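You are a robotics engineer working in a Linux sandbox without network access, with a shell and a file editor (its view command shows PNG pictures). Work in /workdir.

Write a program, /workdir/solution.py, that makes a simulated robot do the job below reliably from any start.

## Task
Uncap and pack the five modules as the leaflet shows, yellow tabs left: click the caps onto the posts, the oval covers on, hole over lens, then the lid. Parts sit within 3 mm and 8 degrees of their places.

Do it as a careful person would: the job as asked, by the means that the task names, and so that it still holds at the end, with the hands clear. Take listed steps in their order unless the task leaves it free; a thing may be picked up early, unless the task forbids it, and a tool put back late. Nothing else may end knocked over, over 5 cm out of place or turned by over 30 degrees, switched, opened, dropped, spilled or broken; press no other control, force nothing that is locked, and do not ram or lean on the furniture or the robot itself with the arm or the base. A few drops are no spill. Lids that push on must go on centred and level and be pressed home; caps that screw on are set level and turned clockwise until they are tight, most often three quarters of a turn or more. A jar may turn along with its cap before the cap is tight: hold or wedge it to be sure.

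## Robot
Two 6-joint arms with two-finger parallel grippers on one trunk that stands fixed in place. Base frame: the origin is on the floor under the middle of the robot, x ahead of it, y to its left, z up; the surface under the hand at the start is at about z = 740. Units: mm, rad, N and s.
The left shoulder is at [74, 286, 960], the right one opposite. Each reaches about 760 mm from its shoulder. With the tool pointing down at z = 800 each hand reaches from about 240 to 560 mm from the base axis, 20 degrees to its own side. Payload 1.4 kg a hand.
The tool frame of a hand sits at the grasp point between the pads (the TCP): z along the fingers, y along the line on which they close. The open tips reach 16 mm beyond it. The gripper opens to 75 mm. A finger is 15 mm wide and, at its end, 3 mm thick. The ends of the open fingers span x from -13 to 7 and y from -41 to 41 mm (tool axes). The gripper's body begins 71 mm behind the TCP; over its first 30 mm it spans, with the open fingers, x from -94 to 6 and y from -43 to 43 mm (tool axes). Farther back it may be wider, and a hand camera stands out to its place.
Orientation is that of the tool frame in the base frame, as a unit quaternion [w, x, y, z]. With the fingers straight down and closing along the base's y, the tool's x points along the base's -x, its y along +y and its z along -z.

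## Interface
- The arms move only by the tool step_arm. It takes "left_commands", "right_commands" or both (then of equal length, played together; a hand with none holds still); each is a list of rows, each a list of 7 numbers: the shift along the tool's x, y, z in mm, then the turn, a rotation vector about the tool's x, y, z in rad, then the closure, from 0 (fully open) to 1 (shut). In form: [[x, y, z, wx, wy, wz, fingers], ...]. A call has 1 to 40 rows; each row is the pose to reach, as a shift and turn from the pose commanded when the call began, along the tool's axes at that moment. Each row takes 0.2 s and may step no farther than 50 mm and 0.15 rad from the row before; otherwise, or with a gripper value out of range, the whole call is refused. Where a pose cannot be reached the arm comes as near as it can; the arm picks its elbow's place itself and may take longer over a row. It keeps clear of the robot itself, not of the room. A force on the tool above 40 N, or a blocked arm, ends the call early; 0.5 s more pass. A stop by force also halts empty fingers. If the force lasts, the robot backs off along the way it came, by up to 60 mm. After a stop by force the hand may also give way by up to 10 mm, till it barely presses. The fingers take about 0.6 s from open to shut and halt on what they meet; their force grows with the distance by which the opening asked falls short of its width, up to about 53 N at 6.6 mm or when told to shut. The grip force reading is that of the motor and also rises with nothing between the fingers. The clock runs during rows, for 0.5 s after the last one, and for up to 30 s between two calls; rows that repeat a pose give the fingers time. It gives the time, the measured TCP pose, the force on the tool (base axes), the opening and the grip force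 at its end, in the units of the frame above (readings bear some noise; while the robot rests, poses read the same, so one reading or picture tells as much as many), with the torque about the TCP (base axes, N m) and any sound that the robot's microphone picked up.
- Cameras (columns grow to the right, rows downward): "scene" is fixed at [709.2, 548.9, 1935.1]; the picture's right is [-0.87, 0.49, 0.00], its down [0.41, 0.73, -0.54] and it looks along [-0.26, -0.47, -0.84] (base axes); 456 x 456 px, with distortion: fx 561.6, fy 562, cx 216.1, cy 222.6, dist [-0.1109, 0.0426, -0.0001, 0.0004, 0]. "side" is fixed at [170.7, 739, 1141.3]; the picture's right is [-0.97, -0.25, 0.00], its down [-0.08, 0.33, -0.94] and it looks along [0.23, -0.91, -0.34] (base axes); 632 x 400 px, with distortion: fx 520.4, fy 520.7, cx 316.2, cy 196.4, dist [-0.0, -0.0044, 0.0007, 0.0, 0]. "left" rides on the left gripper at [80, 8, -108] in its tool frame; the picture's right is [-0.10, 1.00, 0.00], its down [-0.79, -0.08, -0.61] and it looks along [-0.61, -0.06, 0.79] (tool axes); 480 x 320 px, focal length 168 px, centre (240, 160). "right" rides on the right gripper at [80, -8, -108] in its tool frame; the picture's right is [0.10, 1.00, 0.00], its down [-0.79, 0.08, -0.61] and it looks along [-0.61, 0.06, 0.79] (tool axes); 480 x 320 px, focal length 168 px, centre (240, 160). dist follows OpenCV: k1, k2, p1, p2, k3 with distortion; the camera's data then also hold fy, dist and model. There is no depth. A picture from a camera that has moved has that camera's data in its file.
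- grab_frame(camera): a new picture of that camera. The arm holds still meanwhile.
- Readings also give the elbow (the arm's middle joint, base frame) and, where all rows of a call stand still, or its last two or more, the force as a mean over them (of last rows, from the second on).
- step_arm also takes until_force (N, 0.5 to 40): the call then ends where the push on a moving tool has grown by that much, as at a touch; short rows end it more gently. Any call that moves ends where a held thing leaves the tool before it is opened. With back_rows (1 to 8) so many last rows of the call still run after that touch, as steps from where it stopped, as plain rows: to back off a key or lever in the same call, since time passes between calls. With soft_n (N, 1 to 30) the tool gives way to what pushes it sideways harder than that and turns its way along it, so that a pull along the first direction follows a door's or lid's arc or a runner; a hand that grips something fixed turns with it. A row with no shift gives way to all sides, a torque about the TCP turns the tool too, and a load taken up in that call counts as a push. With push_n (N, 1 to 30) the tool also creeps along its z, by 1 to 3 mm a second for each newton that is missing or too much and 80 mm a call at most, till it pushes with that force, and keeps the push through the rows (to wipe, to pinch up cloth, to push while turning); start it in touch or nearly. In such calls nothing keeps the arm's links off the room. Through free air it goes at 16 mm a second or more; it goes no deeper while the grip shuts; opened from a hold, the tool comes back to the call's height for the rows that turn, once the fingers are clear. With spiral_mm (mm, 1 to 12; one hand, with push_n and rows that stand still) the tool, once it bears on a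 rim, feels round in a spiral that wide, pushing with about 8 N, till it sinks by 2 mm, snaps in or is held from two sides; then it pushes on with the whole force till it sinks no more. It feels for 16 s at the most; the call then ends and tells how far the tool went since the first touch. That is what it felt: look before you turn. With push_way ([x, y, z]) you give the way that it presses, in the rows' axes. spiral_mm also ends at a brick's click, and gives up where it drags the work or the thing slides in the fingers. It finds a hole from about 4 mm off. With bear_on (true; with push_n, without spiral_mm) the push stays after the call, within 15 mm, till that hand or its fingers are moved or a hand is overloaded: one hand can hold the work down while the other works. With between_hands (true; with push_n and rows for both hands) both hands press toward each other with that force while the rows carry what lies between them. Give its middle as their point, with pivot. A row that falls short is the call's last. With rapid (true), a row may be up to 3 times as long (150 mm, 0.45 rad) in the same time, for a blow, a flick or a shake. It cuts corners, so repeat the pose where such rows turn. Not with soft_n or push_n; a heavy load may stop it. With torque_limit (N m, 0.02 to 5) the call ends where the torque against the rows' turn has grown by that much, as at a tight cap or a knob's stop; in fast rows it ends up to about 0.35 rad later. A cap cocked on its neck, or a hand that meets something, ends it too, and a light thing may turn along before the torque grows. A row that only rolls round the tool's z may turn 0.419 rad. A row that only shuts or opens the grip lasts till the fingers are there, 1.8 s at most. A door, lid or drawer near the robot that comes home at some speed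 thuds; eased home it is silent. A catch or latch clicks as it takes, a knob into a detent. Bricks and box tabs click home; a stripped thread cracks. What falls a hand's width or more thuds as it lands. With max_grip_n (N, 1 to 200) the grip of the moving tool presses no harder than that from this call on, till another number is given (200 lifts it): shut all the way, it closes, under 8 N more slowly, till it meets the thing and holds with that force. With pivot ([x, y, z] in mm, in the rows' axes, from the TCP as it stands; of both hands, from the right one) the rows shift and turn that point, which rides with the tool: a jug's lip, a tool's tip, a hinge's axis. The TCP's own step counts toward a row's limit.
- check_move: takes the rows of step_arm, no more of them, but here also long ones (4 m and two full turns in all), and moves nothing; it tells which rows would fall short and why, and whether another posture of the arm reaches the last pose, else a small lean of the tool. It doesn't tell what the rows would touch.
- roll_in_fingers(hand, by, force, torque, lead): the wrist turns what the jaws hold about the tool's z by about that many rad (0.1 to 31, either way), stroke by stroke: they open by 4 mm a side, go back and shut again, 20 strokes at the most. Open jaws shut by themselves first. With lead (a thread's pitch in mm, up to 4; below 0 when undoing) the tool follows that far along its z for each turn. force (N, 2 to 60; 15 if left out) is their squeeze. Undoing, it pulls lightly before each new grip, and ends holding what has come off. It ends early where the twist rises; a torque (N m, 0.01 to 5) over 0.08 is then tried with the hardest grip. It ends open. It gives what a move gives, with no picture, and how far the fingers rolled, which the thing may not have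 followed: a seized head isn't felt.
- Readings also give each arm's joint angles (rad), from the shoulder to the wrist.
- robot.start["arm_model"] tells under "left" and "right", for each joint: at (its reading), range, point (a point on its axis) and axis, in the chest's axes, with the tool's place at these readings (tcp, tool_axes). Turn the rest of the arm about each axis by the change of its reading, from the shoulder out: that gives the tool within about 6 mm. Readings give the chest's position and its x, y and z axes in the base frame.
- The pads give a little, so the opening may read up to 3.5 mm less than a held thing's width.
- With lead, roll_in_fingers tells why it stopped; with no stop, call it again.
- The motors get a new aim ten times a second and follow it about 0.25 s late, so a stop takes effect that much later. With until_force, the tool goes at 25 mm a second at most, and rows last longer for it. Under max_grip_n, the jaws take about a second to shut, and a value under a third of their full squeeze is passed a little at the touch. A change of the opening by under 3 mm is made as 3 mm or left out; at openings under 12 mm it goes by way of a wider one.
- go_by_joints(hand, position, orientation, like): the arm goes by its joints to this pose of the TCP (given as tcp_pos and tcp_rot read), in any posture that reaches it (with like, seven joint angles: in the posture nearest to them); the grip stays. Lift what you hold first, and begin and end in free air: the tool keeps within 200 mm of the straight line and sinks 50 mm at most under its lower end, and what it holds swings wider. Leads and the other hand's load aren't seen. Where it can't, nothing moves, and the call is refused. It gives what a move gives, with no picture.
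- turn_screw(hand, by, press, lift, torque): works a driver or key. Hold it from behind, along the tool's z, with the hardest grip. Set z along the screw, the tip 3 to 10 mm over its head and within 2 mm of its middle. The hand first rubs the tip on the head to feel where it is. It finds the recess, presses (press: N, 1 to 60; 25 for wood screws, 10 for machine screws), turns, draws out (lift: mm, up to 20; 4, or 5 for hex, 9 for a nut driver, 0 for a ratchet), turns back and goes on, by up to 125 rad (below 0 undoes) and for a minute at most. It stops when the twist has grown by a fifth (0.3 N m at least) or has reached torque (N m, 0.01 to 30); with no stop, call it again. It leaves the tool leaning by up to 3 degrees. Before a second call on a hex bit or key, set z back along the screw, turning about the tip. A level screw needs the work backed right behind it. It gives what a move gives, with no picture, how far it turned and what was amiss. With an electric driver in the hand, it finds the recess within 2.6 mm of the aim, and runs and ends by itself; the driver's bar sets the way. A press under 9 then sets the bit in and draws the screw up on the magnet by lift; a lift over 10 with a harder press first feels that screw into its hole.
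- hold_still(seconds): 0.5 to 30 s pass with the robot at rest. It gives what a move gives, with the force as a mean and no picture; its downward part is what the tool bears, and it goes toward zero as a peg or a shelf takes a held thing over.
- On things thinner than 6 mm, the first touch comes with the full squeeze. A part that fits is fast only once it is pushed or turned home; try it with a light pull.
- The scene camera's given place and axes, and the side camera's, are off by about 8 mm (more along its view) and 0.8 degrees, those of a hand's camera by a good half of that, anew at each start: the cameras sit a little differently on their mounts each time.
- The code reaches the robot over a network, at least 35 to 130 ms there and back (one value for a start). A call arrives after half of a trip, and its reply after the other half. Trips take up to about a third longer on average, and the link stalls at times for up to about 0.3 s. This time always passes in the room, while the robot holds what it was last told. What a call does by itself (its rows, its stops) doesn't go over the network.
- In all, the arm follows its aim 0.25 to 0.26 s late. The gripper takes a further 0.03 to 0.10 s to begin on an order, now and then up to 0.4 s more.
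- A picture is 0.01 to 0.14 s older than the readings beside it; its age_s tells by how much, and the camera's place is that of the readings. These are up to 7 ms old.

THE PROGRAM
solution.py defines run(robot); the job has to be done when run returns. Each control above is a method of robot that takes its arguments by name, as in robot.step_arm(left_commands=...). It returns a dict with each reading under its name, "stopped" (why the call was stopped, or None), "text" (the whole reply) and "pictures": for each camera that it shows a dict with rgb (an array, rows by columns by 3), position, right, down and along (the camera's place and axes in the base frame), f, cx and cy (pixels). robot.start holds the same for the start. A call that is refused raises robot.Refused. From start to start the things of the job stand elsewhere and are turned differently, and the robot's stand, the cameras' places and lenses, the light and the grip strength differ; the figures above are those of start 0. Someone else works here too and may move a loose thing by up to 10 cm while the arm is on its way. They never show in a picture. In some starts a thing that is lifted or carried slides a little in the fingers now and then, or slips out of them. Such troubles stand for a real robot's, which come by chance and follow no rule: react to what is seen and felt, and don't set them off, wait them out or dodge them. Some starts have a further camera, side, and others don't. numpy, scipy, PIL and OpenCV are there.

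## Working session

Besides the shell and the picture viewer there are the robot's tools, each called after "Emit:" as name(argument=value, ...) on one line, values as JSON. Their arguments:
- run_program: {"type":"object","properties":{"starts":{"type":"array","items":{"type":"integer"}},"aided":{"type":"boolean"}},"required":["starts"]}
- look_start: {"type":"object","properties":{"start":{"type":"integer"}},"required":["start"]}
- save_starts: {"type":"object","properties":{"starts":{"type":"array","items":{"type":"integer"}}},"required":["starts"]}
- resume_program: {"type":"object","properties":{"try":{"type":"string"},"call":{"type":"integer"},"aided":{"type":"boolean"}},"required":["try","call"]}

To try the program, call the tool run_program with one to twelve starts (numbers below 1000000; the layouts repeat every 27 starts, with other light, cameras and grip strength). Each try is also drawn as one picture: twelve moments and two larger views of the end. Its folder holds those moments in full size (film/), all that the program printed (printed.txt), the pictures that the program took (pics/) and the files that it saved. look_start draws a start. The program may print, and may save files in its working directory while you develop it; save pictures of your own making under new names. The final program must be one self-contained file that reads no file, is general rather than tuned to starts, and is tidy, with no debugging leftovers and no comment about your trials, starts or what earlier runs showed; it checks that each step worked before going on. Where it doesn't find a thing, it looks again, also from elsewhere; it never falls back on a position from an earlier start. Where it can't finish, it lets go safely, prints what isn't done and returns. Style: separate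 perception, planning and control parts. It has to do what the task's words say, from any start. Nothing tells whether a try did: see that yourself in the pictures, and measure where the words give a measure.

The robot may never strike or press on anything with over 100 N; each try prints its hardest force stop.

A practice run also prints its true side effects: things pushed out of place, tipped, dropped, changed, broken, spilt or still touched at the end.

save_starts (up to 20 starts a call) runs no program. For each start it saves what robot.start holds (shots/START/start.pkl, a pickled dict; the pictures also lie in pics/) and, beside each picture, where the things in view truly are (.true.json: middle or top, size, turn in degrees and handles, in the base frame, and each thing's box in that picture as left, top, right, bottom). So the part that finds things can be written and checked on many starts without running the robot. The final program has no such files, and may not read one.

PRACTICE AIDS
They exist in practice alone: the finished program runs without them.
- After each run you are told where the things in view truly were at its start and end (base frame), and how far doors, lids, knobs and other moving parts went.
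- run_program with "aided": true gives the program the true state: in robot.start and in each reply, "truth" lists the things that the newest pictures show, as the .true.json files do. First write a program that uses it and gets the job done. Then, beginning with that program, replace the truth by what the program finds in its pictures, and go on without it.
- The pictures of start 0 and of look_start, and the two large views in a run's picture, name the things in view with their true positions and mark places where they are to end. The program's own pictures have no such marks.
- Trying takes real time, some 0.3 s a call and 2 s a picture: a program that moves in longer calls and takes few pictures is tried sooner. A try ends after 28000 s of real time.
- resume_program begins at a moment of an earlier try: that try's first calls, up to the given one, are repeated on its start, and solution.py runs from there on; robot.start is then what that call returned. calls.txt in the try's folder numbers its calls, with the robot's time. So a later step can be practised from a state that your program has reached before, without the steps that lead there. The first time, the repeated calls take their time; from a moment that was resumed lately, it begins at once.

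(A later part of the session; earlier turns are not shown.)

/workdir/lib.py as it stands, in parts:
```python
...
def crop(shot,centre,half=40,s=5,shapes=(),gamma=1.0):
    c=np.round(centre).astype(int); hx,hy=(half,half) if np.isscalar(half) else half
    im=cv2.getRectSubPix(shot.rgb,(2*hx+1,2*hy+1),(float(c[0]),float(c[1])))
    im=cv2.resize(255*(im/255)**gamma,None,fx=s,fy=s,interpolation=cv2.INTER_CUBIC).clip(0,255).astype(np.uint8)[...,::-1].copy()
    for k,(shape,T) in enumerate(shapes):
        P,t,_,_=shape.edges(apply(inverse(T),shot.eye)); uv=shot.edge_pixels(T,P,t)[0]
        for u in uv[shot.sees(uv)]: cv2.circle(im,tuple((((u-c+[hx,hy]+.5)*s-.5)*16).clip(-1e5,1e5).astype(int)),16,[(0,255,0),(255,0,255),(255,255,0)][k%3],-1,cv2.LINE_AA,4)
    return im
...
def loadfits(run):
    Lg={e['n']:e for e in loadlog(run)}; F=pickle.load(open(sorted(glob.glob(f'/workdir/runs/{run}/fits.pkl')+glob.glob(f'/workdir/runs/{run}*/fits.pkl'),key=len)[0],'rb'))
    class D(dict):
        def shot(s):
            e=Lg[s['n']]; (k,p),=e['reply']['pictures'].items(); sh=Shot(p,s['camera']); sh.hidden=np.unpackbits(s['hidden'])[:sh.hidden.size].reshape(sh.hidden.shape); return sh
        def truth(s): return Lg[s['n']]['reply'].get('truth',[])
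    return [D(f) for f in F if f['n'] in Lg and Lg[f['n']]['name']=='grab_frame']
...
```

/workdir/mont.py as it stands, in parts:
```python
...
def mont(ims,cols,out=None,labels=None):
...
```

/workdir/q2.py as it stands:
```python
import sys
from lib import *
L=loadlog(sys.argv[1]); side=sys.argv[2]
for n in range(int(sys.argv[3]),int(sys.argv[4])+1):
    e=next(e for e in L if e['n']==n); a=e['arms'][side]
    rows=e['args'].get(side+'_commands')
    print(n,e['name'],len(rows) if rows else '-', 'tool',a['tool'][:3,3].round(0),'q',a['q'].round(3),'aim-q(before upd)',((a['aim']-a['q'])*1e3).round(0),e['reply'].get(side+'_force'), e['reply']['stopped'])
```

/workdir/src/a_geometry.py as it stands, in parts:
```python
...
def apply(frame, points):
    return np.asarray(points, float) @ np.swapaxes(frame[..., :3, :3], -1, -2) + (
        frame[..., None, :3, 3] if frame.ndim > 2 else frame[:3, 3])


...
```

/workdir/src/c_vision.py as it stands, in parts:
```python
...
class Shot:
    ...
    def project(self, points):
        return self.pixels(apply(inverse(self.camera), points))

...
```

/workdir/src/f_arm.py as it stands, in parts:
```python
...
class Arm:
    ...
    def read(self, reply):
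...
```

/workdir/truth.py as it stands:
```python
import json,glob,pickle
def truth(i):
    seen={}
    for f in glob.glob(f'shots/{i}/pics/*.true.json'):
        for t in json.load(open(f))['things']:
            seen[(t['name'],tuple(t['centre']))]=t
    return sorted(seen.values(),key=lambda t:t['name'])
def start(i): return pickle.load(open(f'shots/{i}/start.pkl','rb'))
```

```bash
cd /workdir; python q2.py 044_start15 right 1071 1077 | cut -c1-170; cat > q9.py <<'E'
from lib import *
import re
ims=[];lab=[]
for run in ['044_start15','044_start9','044_start13','044_start16']:
    txt=open(f'runs/{run}/dev.txt').read()
    ns=[int(m[1]) for m in re.finditer(r'cover has shifted in the fingers\ncheckpoint (\d+)',txt)]
    F=loadfits(run)
    for n in ns:
        f=[f for f in F if f['n']==n and f['by']=='refine'][0]; sh=f.shot()
        T=min((t for t in f.truth() if t['name'].startswith('oval')),key=lambda t:np.linalg.norm(t['centre']-f['start'][:3,3]))
        print(run,n,f['start'][:3,3],T['centre'],T['yaw'],T['tilt'],'%.2f'%f['share'],f['matched'])
        ims.append(crop(sh,sh.project(apply(f['start'],[0,0,5])),28,5,[(f['shape'],f['start'])],0.6)); lab.append(f'{run[9:]} {n}')
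mont(ims,4,'v/a.png',lab)
E
python q9.py
```

```text
1071 grab_frame - tool [395.  97. 798.] q [0.92 0.93 1.18 0.71 1.85 0.97] aim-q(before upd) [ 12. -27.  13. -14.  12.   8.] None None
1072 step_arm 2 tool [392.  94. 787.] q [0.92 0.95 1.19 0.71 1.85 0.97] aim-q(before upd) [ 11. -50.   7.  -9.  13.   8.] [-0.8, -1.7, 1.5] None
1073 grab_frame - tool [392.  94. 787.] q [0.92 0.95 1.19 0.71 1.85 0.97] aim-q(before upd) [ 6. 29.  3. -9. 13.  8.] None None
1074 step_arm 16 tool [343.  64. 823.] q [ 0.93  0.88  1.16  0.94  1.48 -0.15] aim-q(before upd) [   1.   99.   30. -240.  386. 1130.] [4.7, 4.4, -1.0] None
1075 step_arm 16 tool [305.  90. 815.] q [ 0.93  0.87  1.22  1.06  1.02 -1.56] aim-q(before upd) [   4.  -31.  -52.  -93.  435. 1370.] [3.1, 4.2, -0.6] None
1076 step_arm 7 tool [302.  98. 774.] q [ 0.94  0.94  1.29  0.93  0.99 -1.66] aim-q(before upd) [   5. -100.  -54.  156.    5.   73.] [0.8, 0.3, 1.7] None
1077 grab_frame - tool [302.  98. 774.] q [ 0.94  0.94  1.29  0.93  0.99 -1.66] aim-q(before upd) [  7.  27.  11. -18. -19. -11.] None None
044_start15 1073 [394.45  94.39 766.39] [395.0, 94.0, 771.0] -92.0 8 0.55 24
044_start9 1106 [425.96  83.23 762.69] [429.0, 83.0, 767.0] -88.0 1 0.57 24
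044_start9 1159 [395.57 149.7  775.37] [397.0, 149.0, 780.0] -87.0 10 0.50 12
044_start9 1342 [394.82 150.03 775.52] [397.0, 149.0, 780.0] -91.0 8 0.59 23
044_start13 860 [446.28 -34.15 776.39] [445.0, -36.0, 782.0] -93.0 12 0.58 26
044_start13 1509 [446.44  97.26 768.41] [445.0, 96.0, 773.0] -92.0 8 0.60 28
044_start16 2442 [396.61  17.09 776.74] [397.0, 17.0, 781.0] -86.0 10 0.42 10
```

View /workdir/v/a.png

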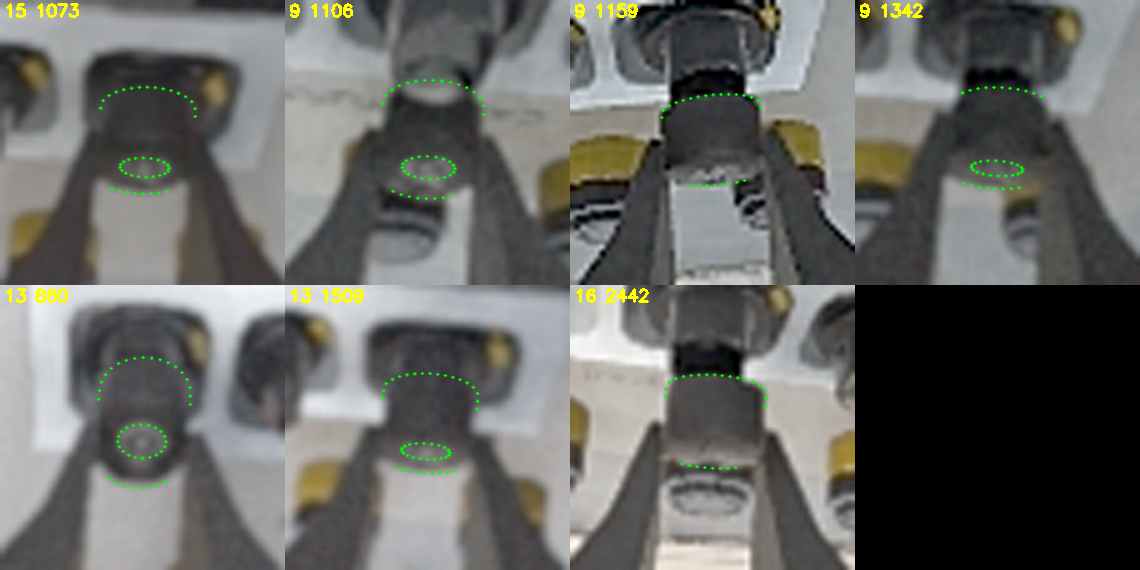

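```bash
cd /workdir && ls && wc -l src/*.py && cat mk.sh ed.py dv.sh e20.py
```

```text
a1.py
a2.py
a3.py
ba.py
ck.py
dev.txt
devlib.py
dips.py
dv.sh
e1.py
e10.py
e11.py
e12.py
e13.py
e14.py
e15.py
e16.py
e17.py
e18.py
e2.py
e20.py
e21.py
e22.py
e23.py
e24.py
e25.py
e3.py
e4.py
e5.py
e6.py
e7.py
e8.py
e9.py
ed.py
ed1.py
ed2.py
ed3.py
ed4.py
ed5.py
ed6.py
ed7.py
ed8.py
ed9.py
edge.py
g1.py
g2.py
grip.pkl
h1.py
h2.py
ins.pkl
jl.py
k1.py
k10.py
k2.pkl
k2.py
k3.py
k4.py
k5.py
k6.py
k7.pkl
k7.py
k8.py
k9.pkl
k9.py
lib.py
lid0.pkl
lidv.py
lp.py
m1.py
m10.py
m2.py
m3.py
m4.py
m5.py
m6.py
m7.py
m8.py
m9.py
mk.sh
mods.pkl
mont.py
nd.npy
nd.py
nd2.py
old
p1.py
p2.py
p3.pkl
p3.py
pics
plate.pkl
plate2.pkl
plot.py
q1.py
q2.py
q3.py
q4.py
q5.py
q6.py
q7.py
q8.py
q9.py
runs
s1.py
s2.py
s3.py
s4.py
s5.py
s6.py
shots
solution.py
src
src_bak1
src_bak2
src_bak3
start0
t.py
t1.py
t10.py
t11.py
t12.py
t2.py
t3.py
t4.py
t5.py
t6.py
t7.py
t8.py
t9.py
truth.py
up.py
v
x_common.py
   192 src/a_geometry.py
   313 src/b_shapes.py
   358 src/c_vision.py
   312 src/d_scene.py
   426 src/e_plan.py
   336 src/f_arm.py
   523 src/g_skills.py
   298 src/h_job.py
    59 src/z_dev.py
  2817 total
#!/bin/bash
cat src/[a-y]_*.py src/z_dev.py "$@" > solution.py
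def sub(f, *pairs):
    f='/workdir/src/'+f.removesuffix('.py')+'.py' if '/' not in f else f
    s=open(f).read()
    for a,b in zip(pairs[::2],pairs[1::2]):
        assert s.count(a)==1,(f,a,s.count(a))
        s=s.replace(a,b)
    open(f,'w').write(s)
def cut(f, a, b, new):
    """replace from the start of a up to the start of b (b=None: to the end)"""
    f='/workdir/src/'+f.removesuffix('.py')+'.py' if '/' not in f else f
    s=open(f).read(); assert s.count(a)==1,(a,s.count(a)); i=s.index(a); j=len(s) if b is None else s.index(b,i+1)
    open(f,'w').write(s[:i]+new+s[j:])
#!/bin/bash
f=runs/$1/dev.txt; [ -f $f ] || f=$(ls runs/$1*/dev.txt | head -1)
grep -v "cal \|survey cap\|survey cover\|plate \|checkpoint\|mount\|None \['stops so far: [0-9]*'\]" $f | cut -c1-${W:-170} | sed 's/^ *//; s/  */ /g'
import traceback, os
def only(job, kind, n=3):
    for _ in range(12):
        if not job.free_seats(kind) or n == 0: return
        try: job.advance(kind); checkpoint(job)
        except Trouble as t: n -= 1; job.recover(t)
def guarded(f):
    try: f()
    except Exception: dbg(traceback.format_exc()); print('EXC', traceback.format_exc()[-200:])
    finally: save_log()
def run(robot):
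    job = Job(robot); start = int(os.getcwd().split('start')[-1].split('_')[0])
    def body():
        job.prepare(); checkpoint(job)
        if 270 <= start < 540:
            only(job, BLISTER); only(job, LID)
        else:
            job.work()
        job.finish(); print('calls', _logged.n, 'cpu %.0f' % time.process_time())
    guarded(body)
```

```bash
cd /workdir && cat src/g_skills.py
```

```text
# ======================================================================================
# Control: looking, taking, handing over and pressing home
# ======================================================================================

class Seating:
    """How a kind of thing goes into its seat."""

    def __init__(self, entry, inside, leeway, squareness, push):
        self.entry = entry                  # how far it goes in
        self.inside = inside                # how much of that it has to have gone before it may be pushed
        self.leeway = np.array(leeway)      # how well it has to be aimed, along its x and y
        self.squareness = squareness        # the weights of errors in tilt and in turn, in mm per rad
        self.push = push                    # the force that takes it home


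SEATINGS = {BLISTER: Seating(5.0, 1.6, (0.45, 0.45), (50, 110), 4.0), CAP: Seating(9.3, -2.0, (0.7, 0.7), (20, 0), 27.0),
            MODULE: Seating(11.0, 1.2, (0.7, 0.7), (25, 25), 4.0), COVER: Seating(8.2, 1.2, (0.3, 0.6), (35, 35), 27.0),
            LID: Seating(6.5, 1.6, (0.35, 0.35), (20, 160), 26.0)}
FEELING = 1.6 * np.array([(0, 0), (0, 0), (1, -1), (-1, -1), (0, 1), (1, 1), (-1, 1), (0, -2), (2, 0), (-2, 0)])


class Hands:
    """What the two arms can do with the things of the scene."""

    CALIBRATION_VIEWS = [(0, 15, 290, 18), (35, 25, 240, 15), (-35, 25, 240, 15), (0, 35, 210, 12), (0, 5, 230, 30),
                         (50, 5, 220, 22), (-50, 10, 220, 22), (0, 20, 200, 16)]    # turn, lean, distance, off centre

    def __init__(self, robot):
        self.link, self.calibration = Link(robot), Calibration()
        self.left, self.right = self.arms = [Arm(self.link, side, self.calibration) for side in ("left", "right")]
        self.scene = Scene()
        self.planner = Planner(self.scene, self.arms)
        self.met = {}       # the postures in which the hands last met

    # ---- getting about

    def travel(self, arm, goal, rest=3):
        reply = arm.follow(self.planner.route(arm, goal), rest)
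        self.carry_along()
        if reply["stopped"] or np.linalg.norm((arm.tool - goal)[:3, 3]) > 15:
            raise Trouble(f"the {arm.side} hand did not get through: {reply['stopped']}")

    def move(self, arm, goal, speed=60.0, rest=3):
        reply = arm.move(goal, speed, rest)
        self.carry_along()
        if reply["stopped"]:
            raise Trouble(f"the {arm.side} hand was stopped: {reply['stopped']}")
        return reply

    def view(self, arm, target, distance, turn=0.0, lean=0.0, off=16 * DEG):
        """Take the hand to where its camera sees the target; false if that cannot be done."""
        tool = self.planner.view(arm, target, distance, turn, lean, off)
        with contextlib.suppress(Trouble):
            if tool is not None:
                self.travel(arm, tool)
                return True
        return False

    def stand_by(self, arm):
        station = arm.station(-0.5, 300, 900)
        if np.linalg.norm((arm.tool - station)[:3, 3]) > 30:
            self.travel(arm, station, 0)

    def carry_along(self):
        for arm in self.arms:
            if arm.load:
                arm.load.pose = arm.tool @ arm.load_pose

    # ---- looking

    def look(self, arm, at_other=False):
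        """A shot from the hand's camera; the plate, if it is in view, corrects the arm's pose."""
        self.carry_along()
        shot, other = arm.look(), self.planner.other(arm).hulls()
        shape, hulls = self.scene.landmark()
        clear = shot.masked(hulls + other)
        if np.linalg.norm(shot.eye - apply(self.scene.plate, [-40, 0, 0])) < 300 and clear.share_seen(shape, self.scene.plate) > 0.4:
            fit = fit_shape(clear, shape, self.scene.plate, [4, 4, 4, 0.02, 0.02, 0.02], reaches=(6, 4, 2.5, 1.5))
            before = arm.tool  # DEV
            if fit.share > 0.6 and fit.matched > 50:
                arm.learn_from_plate(shot, fit)
                self.carry_along()
            dbg('    plate', fit.matched, '%.2f' % fit.share, (arm.tool - before)[:3, 3])  # DEV
        return shot if at_other else shot.masked(other)

    def calibrate(self, arm):
        """Learn the arm's errors from views of the plate; gives the shots that showed it."""
        shots = []
        for turn, lean, distance, off in self.CALIBRATION_VIEWS:
            if self.view(arm, apply(self.scene.plate, [-35, 0, 8]), distance, turn * DEG, lean * DEG, off * DEG):
                shot = arm.look().masked(self.planner.other(arm).hulls())
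                fit = search_plate(shot, BARE_PLATE, self.scene.plate)
                if fit.share > 0.6 and arm.learn_from_plate(shot, fit) < Calibration.OUTLIER:
                    self.scene.plate = self.calibration.plate()
                    shots.append(shot)
                dbg('  cal', arm.side, fit.matched, '%.2f' % fit.share, len(shots))  # DEV
        return shots

    def sight(self, arm, thing, reach):
        """Look at a loose thing and bring its pose up to date; false if it does not show."""
        shot = self.look(arm).masked(self.scene.clutter(thing), 1)
        if not thing.refine(shot, reach):
            return False
        thing.find_front(shot)
        show(self, 'sight', thing)  # DEV
        return True

    def recognise(self, arm, thing):
        """The same for a first close look: the thing may lie otherwise, or be something else, than it seemed."""
        shot = self.look(arm).masked(self.scene.clutter(thing), 1)
        thing.doubt()
        if len(thing.kinds) > 1 or thing.kind in (COVER, OVERTURNED_COVER):
            found = self.scene.identify([shot], thing.pose, thing.kinds, 12)
            if found is None:
                return False
            agree = np.sign(found.pose[:3, 0] @ thing.pose[:3, 0])
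            front = found.front + agree * thing.front * (found.kind is thing.kind)
            thing.kind, thing.pose, thing.front = found.kind, found.pose, front
        if not thing.refine(shot, 12, span(24 * DEG, 8 * DEG) if thing.kind.period else [0]):
            return False
        thing.find_front(shot)
        show(self, 'recognise', thing)  # DEV
        return True

    def look_over(self, arm, thing, grip):
        """Recognise the thing from beside its grasp; from other sides too, since a glare may hide its outline."""
        for tool in self.planner.side_views(arm, thing.level @ grip):
            self.travel(arm, tool)
            if self.recognise(arm, thing):
                return
        raise Lost(thing, "is not where it was")

    def inspect(self, arm, thing):
        """Look at a thing in its seat from aslant; true if it shows there as it should."""
        self.stand_by(self.planner.other(arm))
        target, expected = thing.place + 10 * UP, thing.pose
        for turn, lean in ((0, 28), (25, 18), (-25, 18)):
            if self.view(arm, target, 230 if thing.kind.long else 150, self.planner.square_on(arm, target) + turn * DEG, lean * DEG):
                thing.pose, shot = expected, self.look(arm)
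                seen = thing.shows_seated(shot.masked(self.scene.clutter(thing), 0) if thing.kind is BLISTER else shot)
                show(self, 'inspect %s %.1f' % (seen, thing.footing), thing)  # DEV
                if seen:
                    return True
        return False

    def check_seat(self, arm, thing):
        if self.inspect(arm, thing):
            return
        if thing.kind is BLISTER:
            thing.seat, thing.propped = None, True
            raise Trouble("the blister does not lie flat in its nest")
        raise Lost(thing, "is not in its seat")

    def feel_load(self, arm):
        thing = arm.load
        if thing and arm.width < 2 * min(thing.kind.waist[:2]) - 5:
            arm.load = None
            raise Lost(thing, "slipped out of the fingers")

    def check_load(self, arm, fresh=False):
        """See that the load is still in the fingers, and how it sits there; gives the shot."""
        self.feel_load(arm)
        thing, kind, turns, shot = arm.load, arm.load.kind, [0.0], self.look(arm)
        if kind is MODULE and not fresh:    # its outline is lost in the shade of a pocket
            return shot
        if fresh and kind.oval and DEG < abs(kind.askew(inverse(arm.load_pose))) < 60 * DEG:
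            turns = np.linspace(0, kind.askew(inverse(arm.load_pose)), 9)
        spread = [0.8, 0.2, 0.8, 0.01, 0.03, 0.03] if fresh else [0.15, 0.15, 0.15, 0.005, 0.02, 0.015]
        spin, sinking = np.kron(np.eye(2), arm.load_pose[:3, :3]), np.r_[thing.pose[2, :3], 0, 0, 0]
        before = thing.pose
        for reach, wider in ((1.0 if len(turns) > 1 else 0.0, 1), (7.0, 4)):
            thing.doubt((spin.T @ np.diag(np.square(spread)) @ spin + 0.7 * np.outer(sinking, sinking)) * wider ** 2)
            if thing.refine(shot, reach, turns, enough=0.5 if kind is LID else 0.6):
                if kind is MODULE:
                    thing.find_front(shot, 7 * DEG)
                arm.load_pose = inverse(arm.tool) @ thing.pose
                dbg('    in hand', wider, inverse(arm.tool)[:3, :3] @ (thing.pose - before)[:3, 3], pose_step(inverse(before) @ thing.pose)[3:] / DEG, 'askew %.1f' % (kind.askew(inverse(arm.load_pose)) / DEG))  # DEV
                show(self, 'held', thing)  # DEV
                return shot
        raise Trouble(f"the {kind.name} has shifted in the fingers")

    # ---- taking and letting go

    def close_on(self, arm, thing, squeeze):
        width, opening = thing.kind.width(inverse(thing.pose) @ arm.tool), arm.width
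        arm.set_width(0, max_grip_n=squeeze)
        dbg('    closed', arm.width, 'expected %.1f' % width)  # DEV
        if not 2 * min(thing.kind.waist[:2]) - 5 < arm.width < width + 3:
            arm.set_width(opening)
            raise Trouble(f"the fingers did not close on the {thing.kind.name}")
        arm.load, arm.load_pose = thing, inverse(arm.tool) @ thing.pose
        if thing.kind.long or thing.kind is MODULE and arm.width < 2 * MODULE.waist[0] + 1:
            arm.load_pose = inverse(thing.kind.squared(inverse(arm.load_pose)))
        arm.load_pose[1, 3] = 0.0

    def let_go(self, arm, gap=4.0):
        self.carry_along()
        arm.set_width(arm.width + 1 + 2 * gap)
        arm.load = None

    def approach(self, thing, plan_for):
        """Bring a hand close over the thing, as the plan has it, which is made anew if the thing lies otherwise."""
        for attempt in range(4):
            plan, kind, before = plan_for(thing), thing.kind, thing.pose
            if plan.arm is None:
                raise Lost(thing, "seems to be out of reach")
            arm, grip = plan.arm, plan.grasp.grips
            dbg('  plan', kind.name, arm.side, 'cost %.1f' % plan.cost, 'final', plan.final, 'lean %.0f' % (180 - tilt_of(grip) / DEG), 'askew %.0f' % (kind.askew(grip) / DEG), 'open %.1f' % plan.grasp.openings, None if plan.goal is None else plan.goal[:3, 3])  # DEV
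            self.stand_by(self.planner.other(arm))
            arm.closure = 1 - plan.grasp.openings / Arm.OPEN
            self.look_over(arm, thing, grip)
            if thing.kind is not kind:
                raise Trouble(f"what seemed a {kind.name} is a {thing.kind.name}")
            if self.unmoved(before, thing.pose):
                clear, seen = max(kind.height - apply(grip, TIP_CORNER)[2], 0), False
                for height in (clear + 18, clear + 5):
                    self.move(arm, raised(thing.level @ grip, height))
                    seen |= self.sight(arm, thing, 3)
                if (seen or attempt > 0) and self.unmoved(before, thing.pose, 1.6):
                    return plan
        raise Trouble(f"the {thing.kind.name} does not show clearly")

    @staticmethod
    def unmoved(before, after, leeway=1.0):
        change = pose_step(inverse(before) @ after)
        return np.linalg.norm(change[:2]) < 5 * leeway and abs(change[5]) < 10 * DEG * leeway

    def take(self, thing, plan_for):
        """Pick a thing up; gives the arm that has it."""
        plan = self.approach(thing, plan_for)
        arm, goal = plan.arm, thing.level @ plan.grasp.grips
        self.move(arm, goal, 30)
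        arm.settle(goal, min(0.3 * plan.grasp.gaps + 0.2, 1.0))
        dbg('    settled', (arm.tool - goal)[:3, 3])  # DEV
        self.close_on(arm, thing, thing.kind.squeeze)
        self.move(arm, raised(arm.tool, 22), 50)
        self.check_load(arm, fresh=True)
        return arm

    # ---- setting down

    def push(self, arm, force, point, shares=(0.3, 0.55, 0.8, 1.0)):
        """Push harder and harder; true if something clicked."""
        base, lead, last, clicks = arm.aim_q, arm.force_lead(force, point), 0.0, self.link.clicks
        for share in shares:
            aims = base + np.outer([(last + share) / 2, share, share, share], lead)
            reply = arm.send(arm.spaced(np.clip(aims, arm.q - arm.BLOCKED, arm.q + arm.BLOCKED)))
            last = share
            dbg('    push %.0f' % (share * np.linalg.norm(force)), arm.force, arm.tool[:3, 3], arm.width)  # DEV
            if self.link.clicks > clicks or reply["stopped"]:
                break
        return self.link.clicks > clicks

    def relax(self, arm):
        arm.send(arm.spaced([arm.q] * 2))
        self.carry_along()

    def holding(self, arm, goal, height=0.0):
        """The tool's pose with the load this high over its goal."""
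        return raised(goal @ inverse(arm.load_pose), height)

    def set_down(self, arm, goal):
        thing = arm.load
        self.stand_by(self.planner.other(arm))
        self.travel(arm, self.holding(arm, goal, 14))
        self.feel_load(arm)
        self.look(arm)
        self.move(arm, self.holding(arm, goal, -3), 20)
        self.relax(arm)
        self.let_go(arm)
        thing.pose, thing.propped = flat_pose(*thing.place[:2], goal[2, 3], yaw_of(thing.pose)), False
        self.move(arm, raised(arm.tool, 40))
        self.recognise(arm, thing)

    def lay_down(self, arm):
        """Get rid of the load, whichever way up it is held, close over a free spot."""
        self.stand_by(self.planner.other(arm))
        tool, spots = arm.station(0.0, 330, 900), self.planner.free_spots(arm.load)[0][:, :3, 3]
        spot = spots[np.linalg.norm(spots - tool[:3, 3], axis=1).argmin()]
        tool = pose(spot, tool[:3, :3])
        tool = raised(tool, spot[2] - self.planner.lowest(arm, tool) - 6)
        self.travel(arm, tool)
        self.let_go(arm)
        self.move(arm, raised(arm.tool, 40))

    def find_foot(self, arm, spot):
        """Stand the load on a known floor for a moment: one camera cannot tell how deep in the fingers it sits."""
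        thing = arm.load
        self.travel(arm, self.holding(arm, spot, 12))
        self.check_load(arm)
        self.move(arm, self.holding(arm, spot, -6), 15)
        ray = thing.place - self.look(arm).eye
        error = ray * (spot[2, 3] - thing.place[2]) / ray[2]
        dbg('    foot', error, 'tips %.1f' % (hand_points(arm.tool, arm.width)[:, 2].min() - spot[2, 3]), arm.force)  # DEV
        if np.linalg.norm(error) < 6:
            arm.load_pose = inverse(arm.tool) @ shifted(thing.pose, error)
        self.move(arm, raised(arm.tool, 26), 40, 0)

    def take_aim(self, arm, goal, aside, below):
        """Hold the load square, where a dip will take it into the mouth of its seat; gives that mouth.

        A module below it is loose in its pocket, so its place is taken from every new picture.
        """
        kind, seating, mouth = arm.load.kind, SEATINGS[arm.load.kind], goal
        tilt, gap = hook(kind, inverse(arm.load_pose)), 6.0 if kind is COVER else 4.5
        for attempt in range(7):
            shot = self.check_load(arm)
            if below:
                tracked = track_tab(shot, below.pose)
                below.pose = below.pose if tracked is None else tracked
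                goal = raised(below.pose, COVER_ON_MODULE)
            mouth, point = raised(goal, seating.entry) @ pose([*(aside * seating.leeway), 0]), arm.load_pose[:3, 3]
            start = self.holding(arm, shifted(mouth, -gap * arm.downward(point)) @ tilt)
            if np.linalg.norm((start - arm.tool)[:3, 3]) > 4.5:
                self.move(arm, raised(start, 1), 30)
                continue
            square = arm.settle(start, 1.0, 4, (0.12, 0.12, 0.12, *np.repeat(seating.squareness, (2, 1))))
            if arm.aim_dip(point, mouth, gap, seating.leeway) and (square or attempt > 3):
                break
        return mouth

    def work_in(self, arm, goal, below=None):
        """Dip the load gently into its seat, or a little beside that if it does not go in, and push it down."""
        thing, seating, clicks = arm.load, SEATINGS[arm.load.kind], self.link.clicks
        for attempt, aside in enumerate(FEELING):
            if attempt == 0 or below and attempt % 3 == 0:
                if below:
                    self.check_seat(arm, below)
                over = raised(below.pose, COVER_ON_MODULE) if below else goal
                self.travel(arm, self.holding(arm, over @ hook(thing.kind, inverse(arm.load_pose)), seating.entry + 18))
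            n = _logged.n  # DEV
            mouth = self.take_aim(arm, goal, aside, below)
            checkpoint(self, arm=arm.side, goal=goal) if not aside.any() else 0  # DEV
            arm.dip(arm.load_pose[:3, 3], mouth[2, 3] - (5.5 if thing.kind is COVER else 4.0))
            if self.link.clicks > clicks:
                return
            self.check_load(arm)
            dbg('    DIP', thing.kind.name, aside, 'calls', _logged.n - n, (pose_step(inverse(mouth) @ thing.pose) / [1, 1, 1, DEG, DEG, DEG]).round(1), '%.1f' % (thing.footing - mouth[2, 3]), pair(thing.place) if below else '')  # DEV
            if thing.footing < mouth[2, 3] - seating.inside and self.push_in(arm, goal):
                return
            self.move(arm, raised(arm.tool, max(mouth[2, 3] - thing.place[2], 0) + 6), 20)
        raise Trouble(f"the {thing.kind.name} finds no way into its seat")

    def push_in(self, arm, goal):
        """Take the load the rest of the way; true if it clicks or is seen to be down."""
        thing, force, clicks = arm.load, SEATINGS[arm.load.kind].push, self.link.clicks
        self.move(arm, self.holding(arm, goal, -1), 12)
        if self.link.clicks == clicks:
            self.push(arm, -force * UP, thing.place, (0.3, 0.5, 0.7, 0.85, 1.0) if force > 5 else (1.0,))
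        self.relax(arm)
        try:
            self.check_load(arm)
        except Trouble:
            if self.link.clicks == clicks:
                raise
        dbg('    DOWN', thing.kind.name, (pose_step(inverse(goal) @ thing.pose) / [1, 1, 1, DEG, DEG, DEG]).round(1), '%.1f' % (thing.footing - goal[2, 3]), self.link.clicks - clicks)  # DEV
        return self.link.clicks > clicks or thing.footing < goal[2, 3] + 3.0

    def centre(self, arm, goal):
        """Slide a covered module to the middle of its pocket."""
        with contextlib.suppress(Trouble):
            for _ in range(3):
                if np.linalg.norm((arm.load.place - goal[:3, 3])[:2]) < 1.3 and abs(yaw_of(inverse(goal) @ arm.load.pose)) < 3 * DEG:
                    return
                arm.settle(self.holding(arm, goal, 1.0), 0.9, 5)
                self.check_load(arm)
                dbg('    centred', (pose_step(inverse(goal) @ arm.load.pose) / [1, 1, 1, DEG, DEG, DEG]).round(1))  # DEV

    def gauge_lid(self, arm):
        """See exactly how the clear lid sits in the fingers: it shows best before a red tray."""
        lid, tool = arm.load, self.planner.over_tray(arm)
        if tool is not None:
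            self.travel(arm, tool)
            self.feel_load(arm)
            shot = self.look(arm)
            lid.doubt([3, 0.3, 2, 0.01, 0.02, 0.015])
            before = lid.pose  # DEV
            if lid.refine(shot, 4, shape=LID_OVER_TRAY, enough=0.4):
                arm.load_pose = inverse(arm.tool) @ lid.pose
            dbg('    gauged', pose_step(inverse(before) @ lid.pose) / [1, 1, 1, DEG, DEG, DEG], np.sqrt(np.diag(lid.covariance)))  # DEV

    def hover(self, arm, goal, height):
        """Hold the lid exactly over its seat, where there is but a millimetre of play."""
        self.travel(arm, self.holding(arm, goal, height + 20))
        self.look(arm)
        self.move(arm, self.holding(arm, goal, height + 1), 20)
        for _ in range(5):
            self.look(arm)
            if arm.settle(self.holding(arm, goal, height), 0.45, 8, (1, 1, 0.3, 20, 20, 70)):
                break
        self.feel_load(arm)
        self.carry_along()
        dbg('    hovers', pose_step(inverse(goal) @ arm.load.pose) / [1, 1, 1, DEG, DEG, DEG])  # DEV
        checkpoint(self, arm=arm.side, goal=goal)  # DEV

    def press_home(self, thing, force, along=0.0):
        """Press on the top of a thing with the shut finger tips; true if it clicked."""
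        before, thing.pose = thing.pose, thing.pose @ pose([along, 0, 0])
        plan, top, thing.pose = self.planner.press(thing), thing.level, before
        if plan.arm is None:
            raise Trouble(f"no hand can press the {thing.kind.name} home")
        arm, clicks = plan.arm, self.link.clicks
        self.stand_by(self.planner.other(arm))
        arm.closure = 1.0
        self.travel(arm, raised(top @ plan.grasp.grips, 14))
        self.look(arm)
        self.move(arm, top @ plan.grasp.grips, 20)
        self.push(arm, -force * UP, apply(top, thing.kind.height * UP))
        self.relax(arm)
        self.move(arm, raised(arm.tool, 25), 60, 0)
        return self.link.clicks > clicks

    # ---- from hand to hand

    def join(self, holder, kind, shape, squeeze):
        """Let the other hand take hold of the holder's load from the far side, where it shows this shape."""
        thing, taker = holder.load, self.planner.other(holder)
        place, grasp = self.planner.meeting(holder, Grasps.facing(kind, inverse(holder.load_pose)))
        side = -np.sign(grasp.grips[2, 2])
        dbg('  meeting', place[:3, 3], place[:3, 2])  # DEV
        self.travel(holder, place @ inverse(holder.load_pose))
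        self.check_load(holder)
        seen = Thing(kind, thing.pose)
        seen.doubt([4, 4, 3, 0.01, 0.01, 0.2])

        def waiting(behind):
            return seen.pose @ pose(behind * side * UP) @ grasp.grips

        def see(reach, turns=(0.0,)):
            before = seen.pose
            if not seen.refine(self.look(taker, True), reach, turns, shape):
                raise Trouble(f"the {taker.side} hand does not see the {thing.kind.name} in the other")
            grasp.grips = flat_pose(0, 0, 0, -yaw_of(inverse(before) @ seen.pose)) @ grasp.grips
            dbg('    taker sees', pose_step(inverse(thing.pose) @ seen.pose) / [1, 1, 1, DEG, DEG, DEG], np.sqrt(np.diag(seen.covariance))[:3])  # DEV

        taker.closure = 1 - grasp.openings / Arm.OPEN
        self.travel(taker, waiting(45))
        with self.backing_off(taker):
            see(12, np.arange(0, np.pi, 10 * DEG) if shape is CONTACTS else [0.0])
            face = 0.0 if side < 0 else kind.height
            overlap = (side * (face - apply(grasp.grips, [TIP_CORNER, TIP_CORNER * [-1, 1, 1]])[:, 2])).max()
            self.move(taker, waiting(overlap + 10))
            see(3)

            in_holder = inverse(holder.tool) @ seen.pose
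            taker.set_width(12)
            self.move(taker, waiting(overlap - 7), 20)
            gap = side * (inverse(holder.tool @ in_holder) @ taker.tool - grasp.grips)[2, 3] - overlap
            dbg('    touch: gap %.1f' % gap, 'holder moved', (holder.tool @ in_holder - seen.pose)[:3, 3], taker.force, holder.force)  # DEV
            in_holder = in_holder @ pose(side * gap * UP)
            seen.pose = holder.tool @ in_holder
            self.move(taker, waiting(overlap + 8), 40, 0)
            taker.set_width(grasp.openings)

            seen.pose = holder.tool @ in_holder
            seen.doubt([2, 2, 0.3, 0.005, 0.005, 0.03])
            see(3)
            self.move(taker, waiting(0), 25)
            taker.settle(waiting(0), 1.0)
            self.feel_load(holder)
            self.close_on(taker, seen, squeeze)
        return seen

    @contextlib.contextmanager
    def backing_off(self, arm):
        """If anything goes wrong near the other hand, this one draws back the way it came."""
        try:
            yield
        except Trouble:
            self.draw_back(arm, -arm.tool[:3, 2])
            raise

    def draw_back(self, arm, way, distance=45.0):
        self.move(arm, shifted(arm.tool, distance * way), 50, 0)

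    def pull_apart(self, holder, taker):
        """Draw the holder's part off the taker's, along the axis of the latter."""
        axis, before = taker.load.pose[:3, 2], holder.tool - taker.tool
        popped = self.push(holder, 28 * axis, holder.load.place, (0.2, 0.4, 0.6, 0.8, 1.0))
        if not popped and ((holder.tool - taker.tool - before)[:3, 3] @ axis < 12 or taker.width < 18):
            self.relax(holder)
            self.let_go(taker, 8)
            self.draw_back(taker, -axis)
            raise Trouble("the cap does not come off")
        self.draw_back(holder, axis)

    def hand_back(self, giver):
        """Pass a module that is held from below to the other hand, in the postures in which they met."""
        module, taker = giver.load, self.planner.other(giver)
        give, take = (arm.tool_at(*self.met[arm.side]) for arm in (giver, taker))
        place = give @ giver.load_pose
        axis = place[:3, 2]
        take = place @ self.planner.square_grip(taker, MODULE, place, inverse(place) @ take)
        taker.closure = 1 - 36 / Arm.OPEN
        self.stand_by(taker)
        self.travel(giver, shifted(give, -20 * axis), 0)
        self.move(giver, give)
        giver.settle(give)
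        self.feel_load(giver)
        self.travel(taker, shifted(take, 60 * axis))
        with self.backing_off(taker):
            self.move(taker, shifted(take, 20 * axis), 50)
            before = module.pose
            module.find_front(self.look(taker, True))
            giver.load_pose = giver.load_pose @ inverse(before) @ module.pose
            self.close_on_head(taker, module, take, axis)
        self.let_go(giver, 8)
        self.draw_back(giver, -axis)
        self.stand_by(giver)
        return taker

    def close_on_head(self, arm, module, grip, axis):
        """Take a module by its head; where the fingers meet its wider base, they try again farther out."""
        for out in (1.0, 3.0, 5.0, 7.0, -2.0):
            self.move(arm, shifted(grip, out * axis), 25)
            arm.settle(shifted(grip, out * axis), 1.0, 5)
            self.carry_along()
            module.pose = shifted(module.pose, (out - 1) * axis)
            with contextlib.suppress(Trouble):
                return self.close_on(arm, module, MODULE.squeeze)
        raise Trouble("the fingers do not close on the module's head")
```

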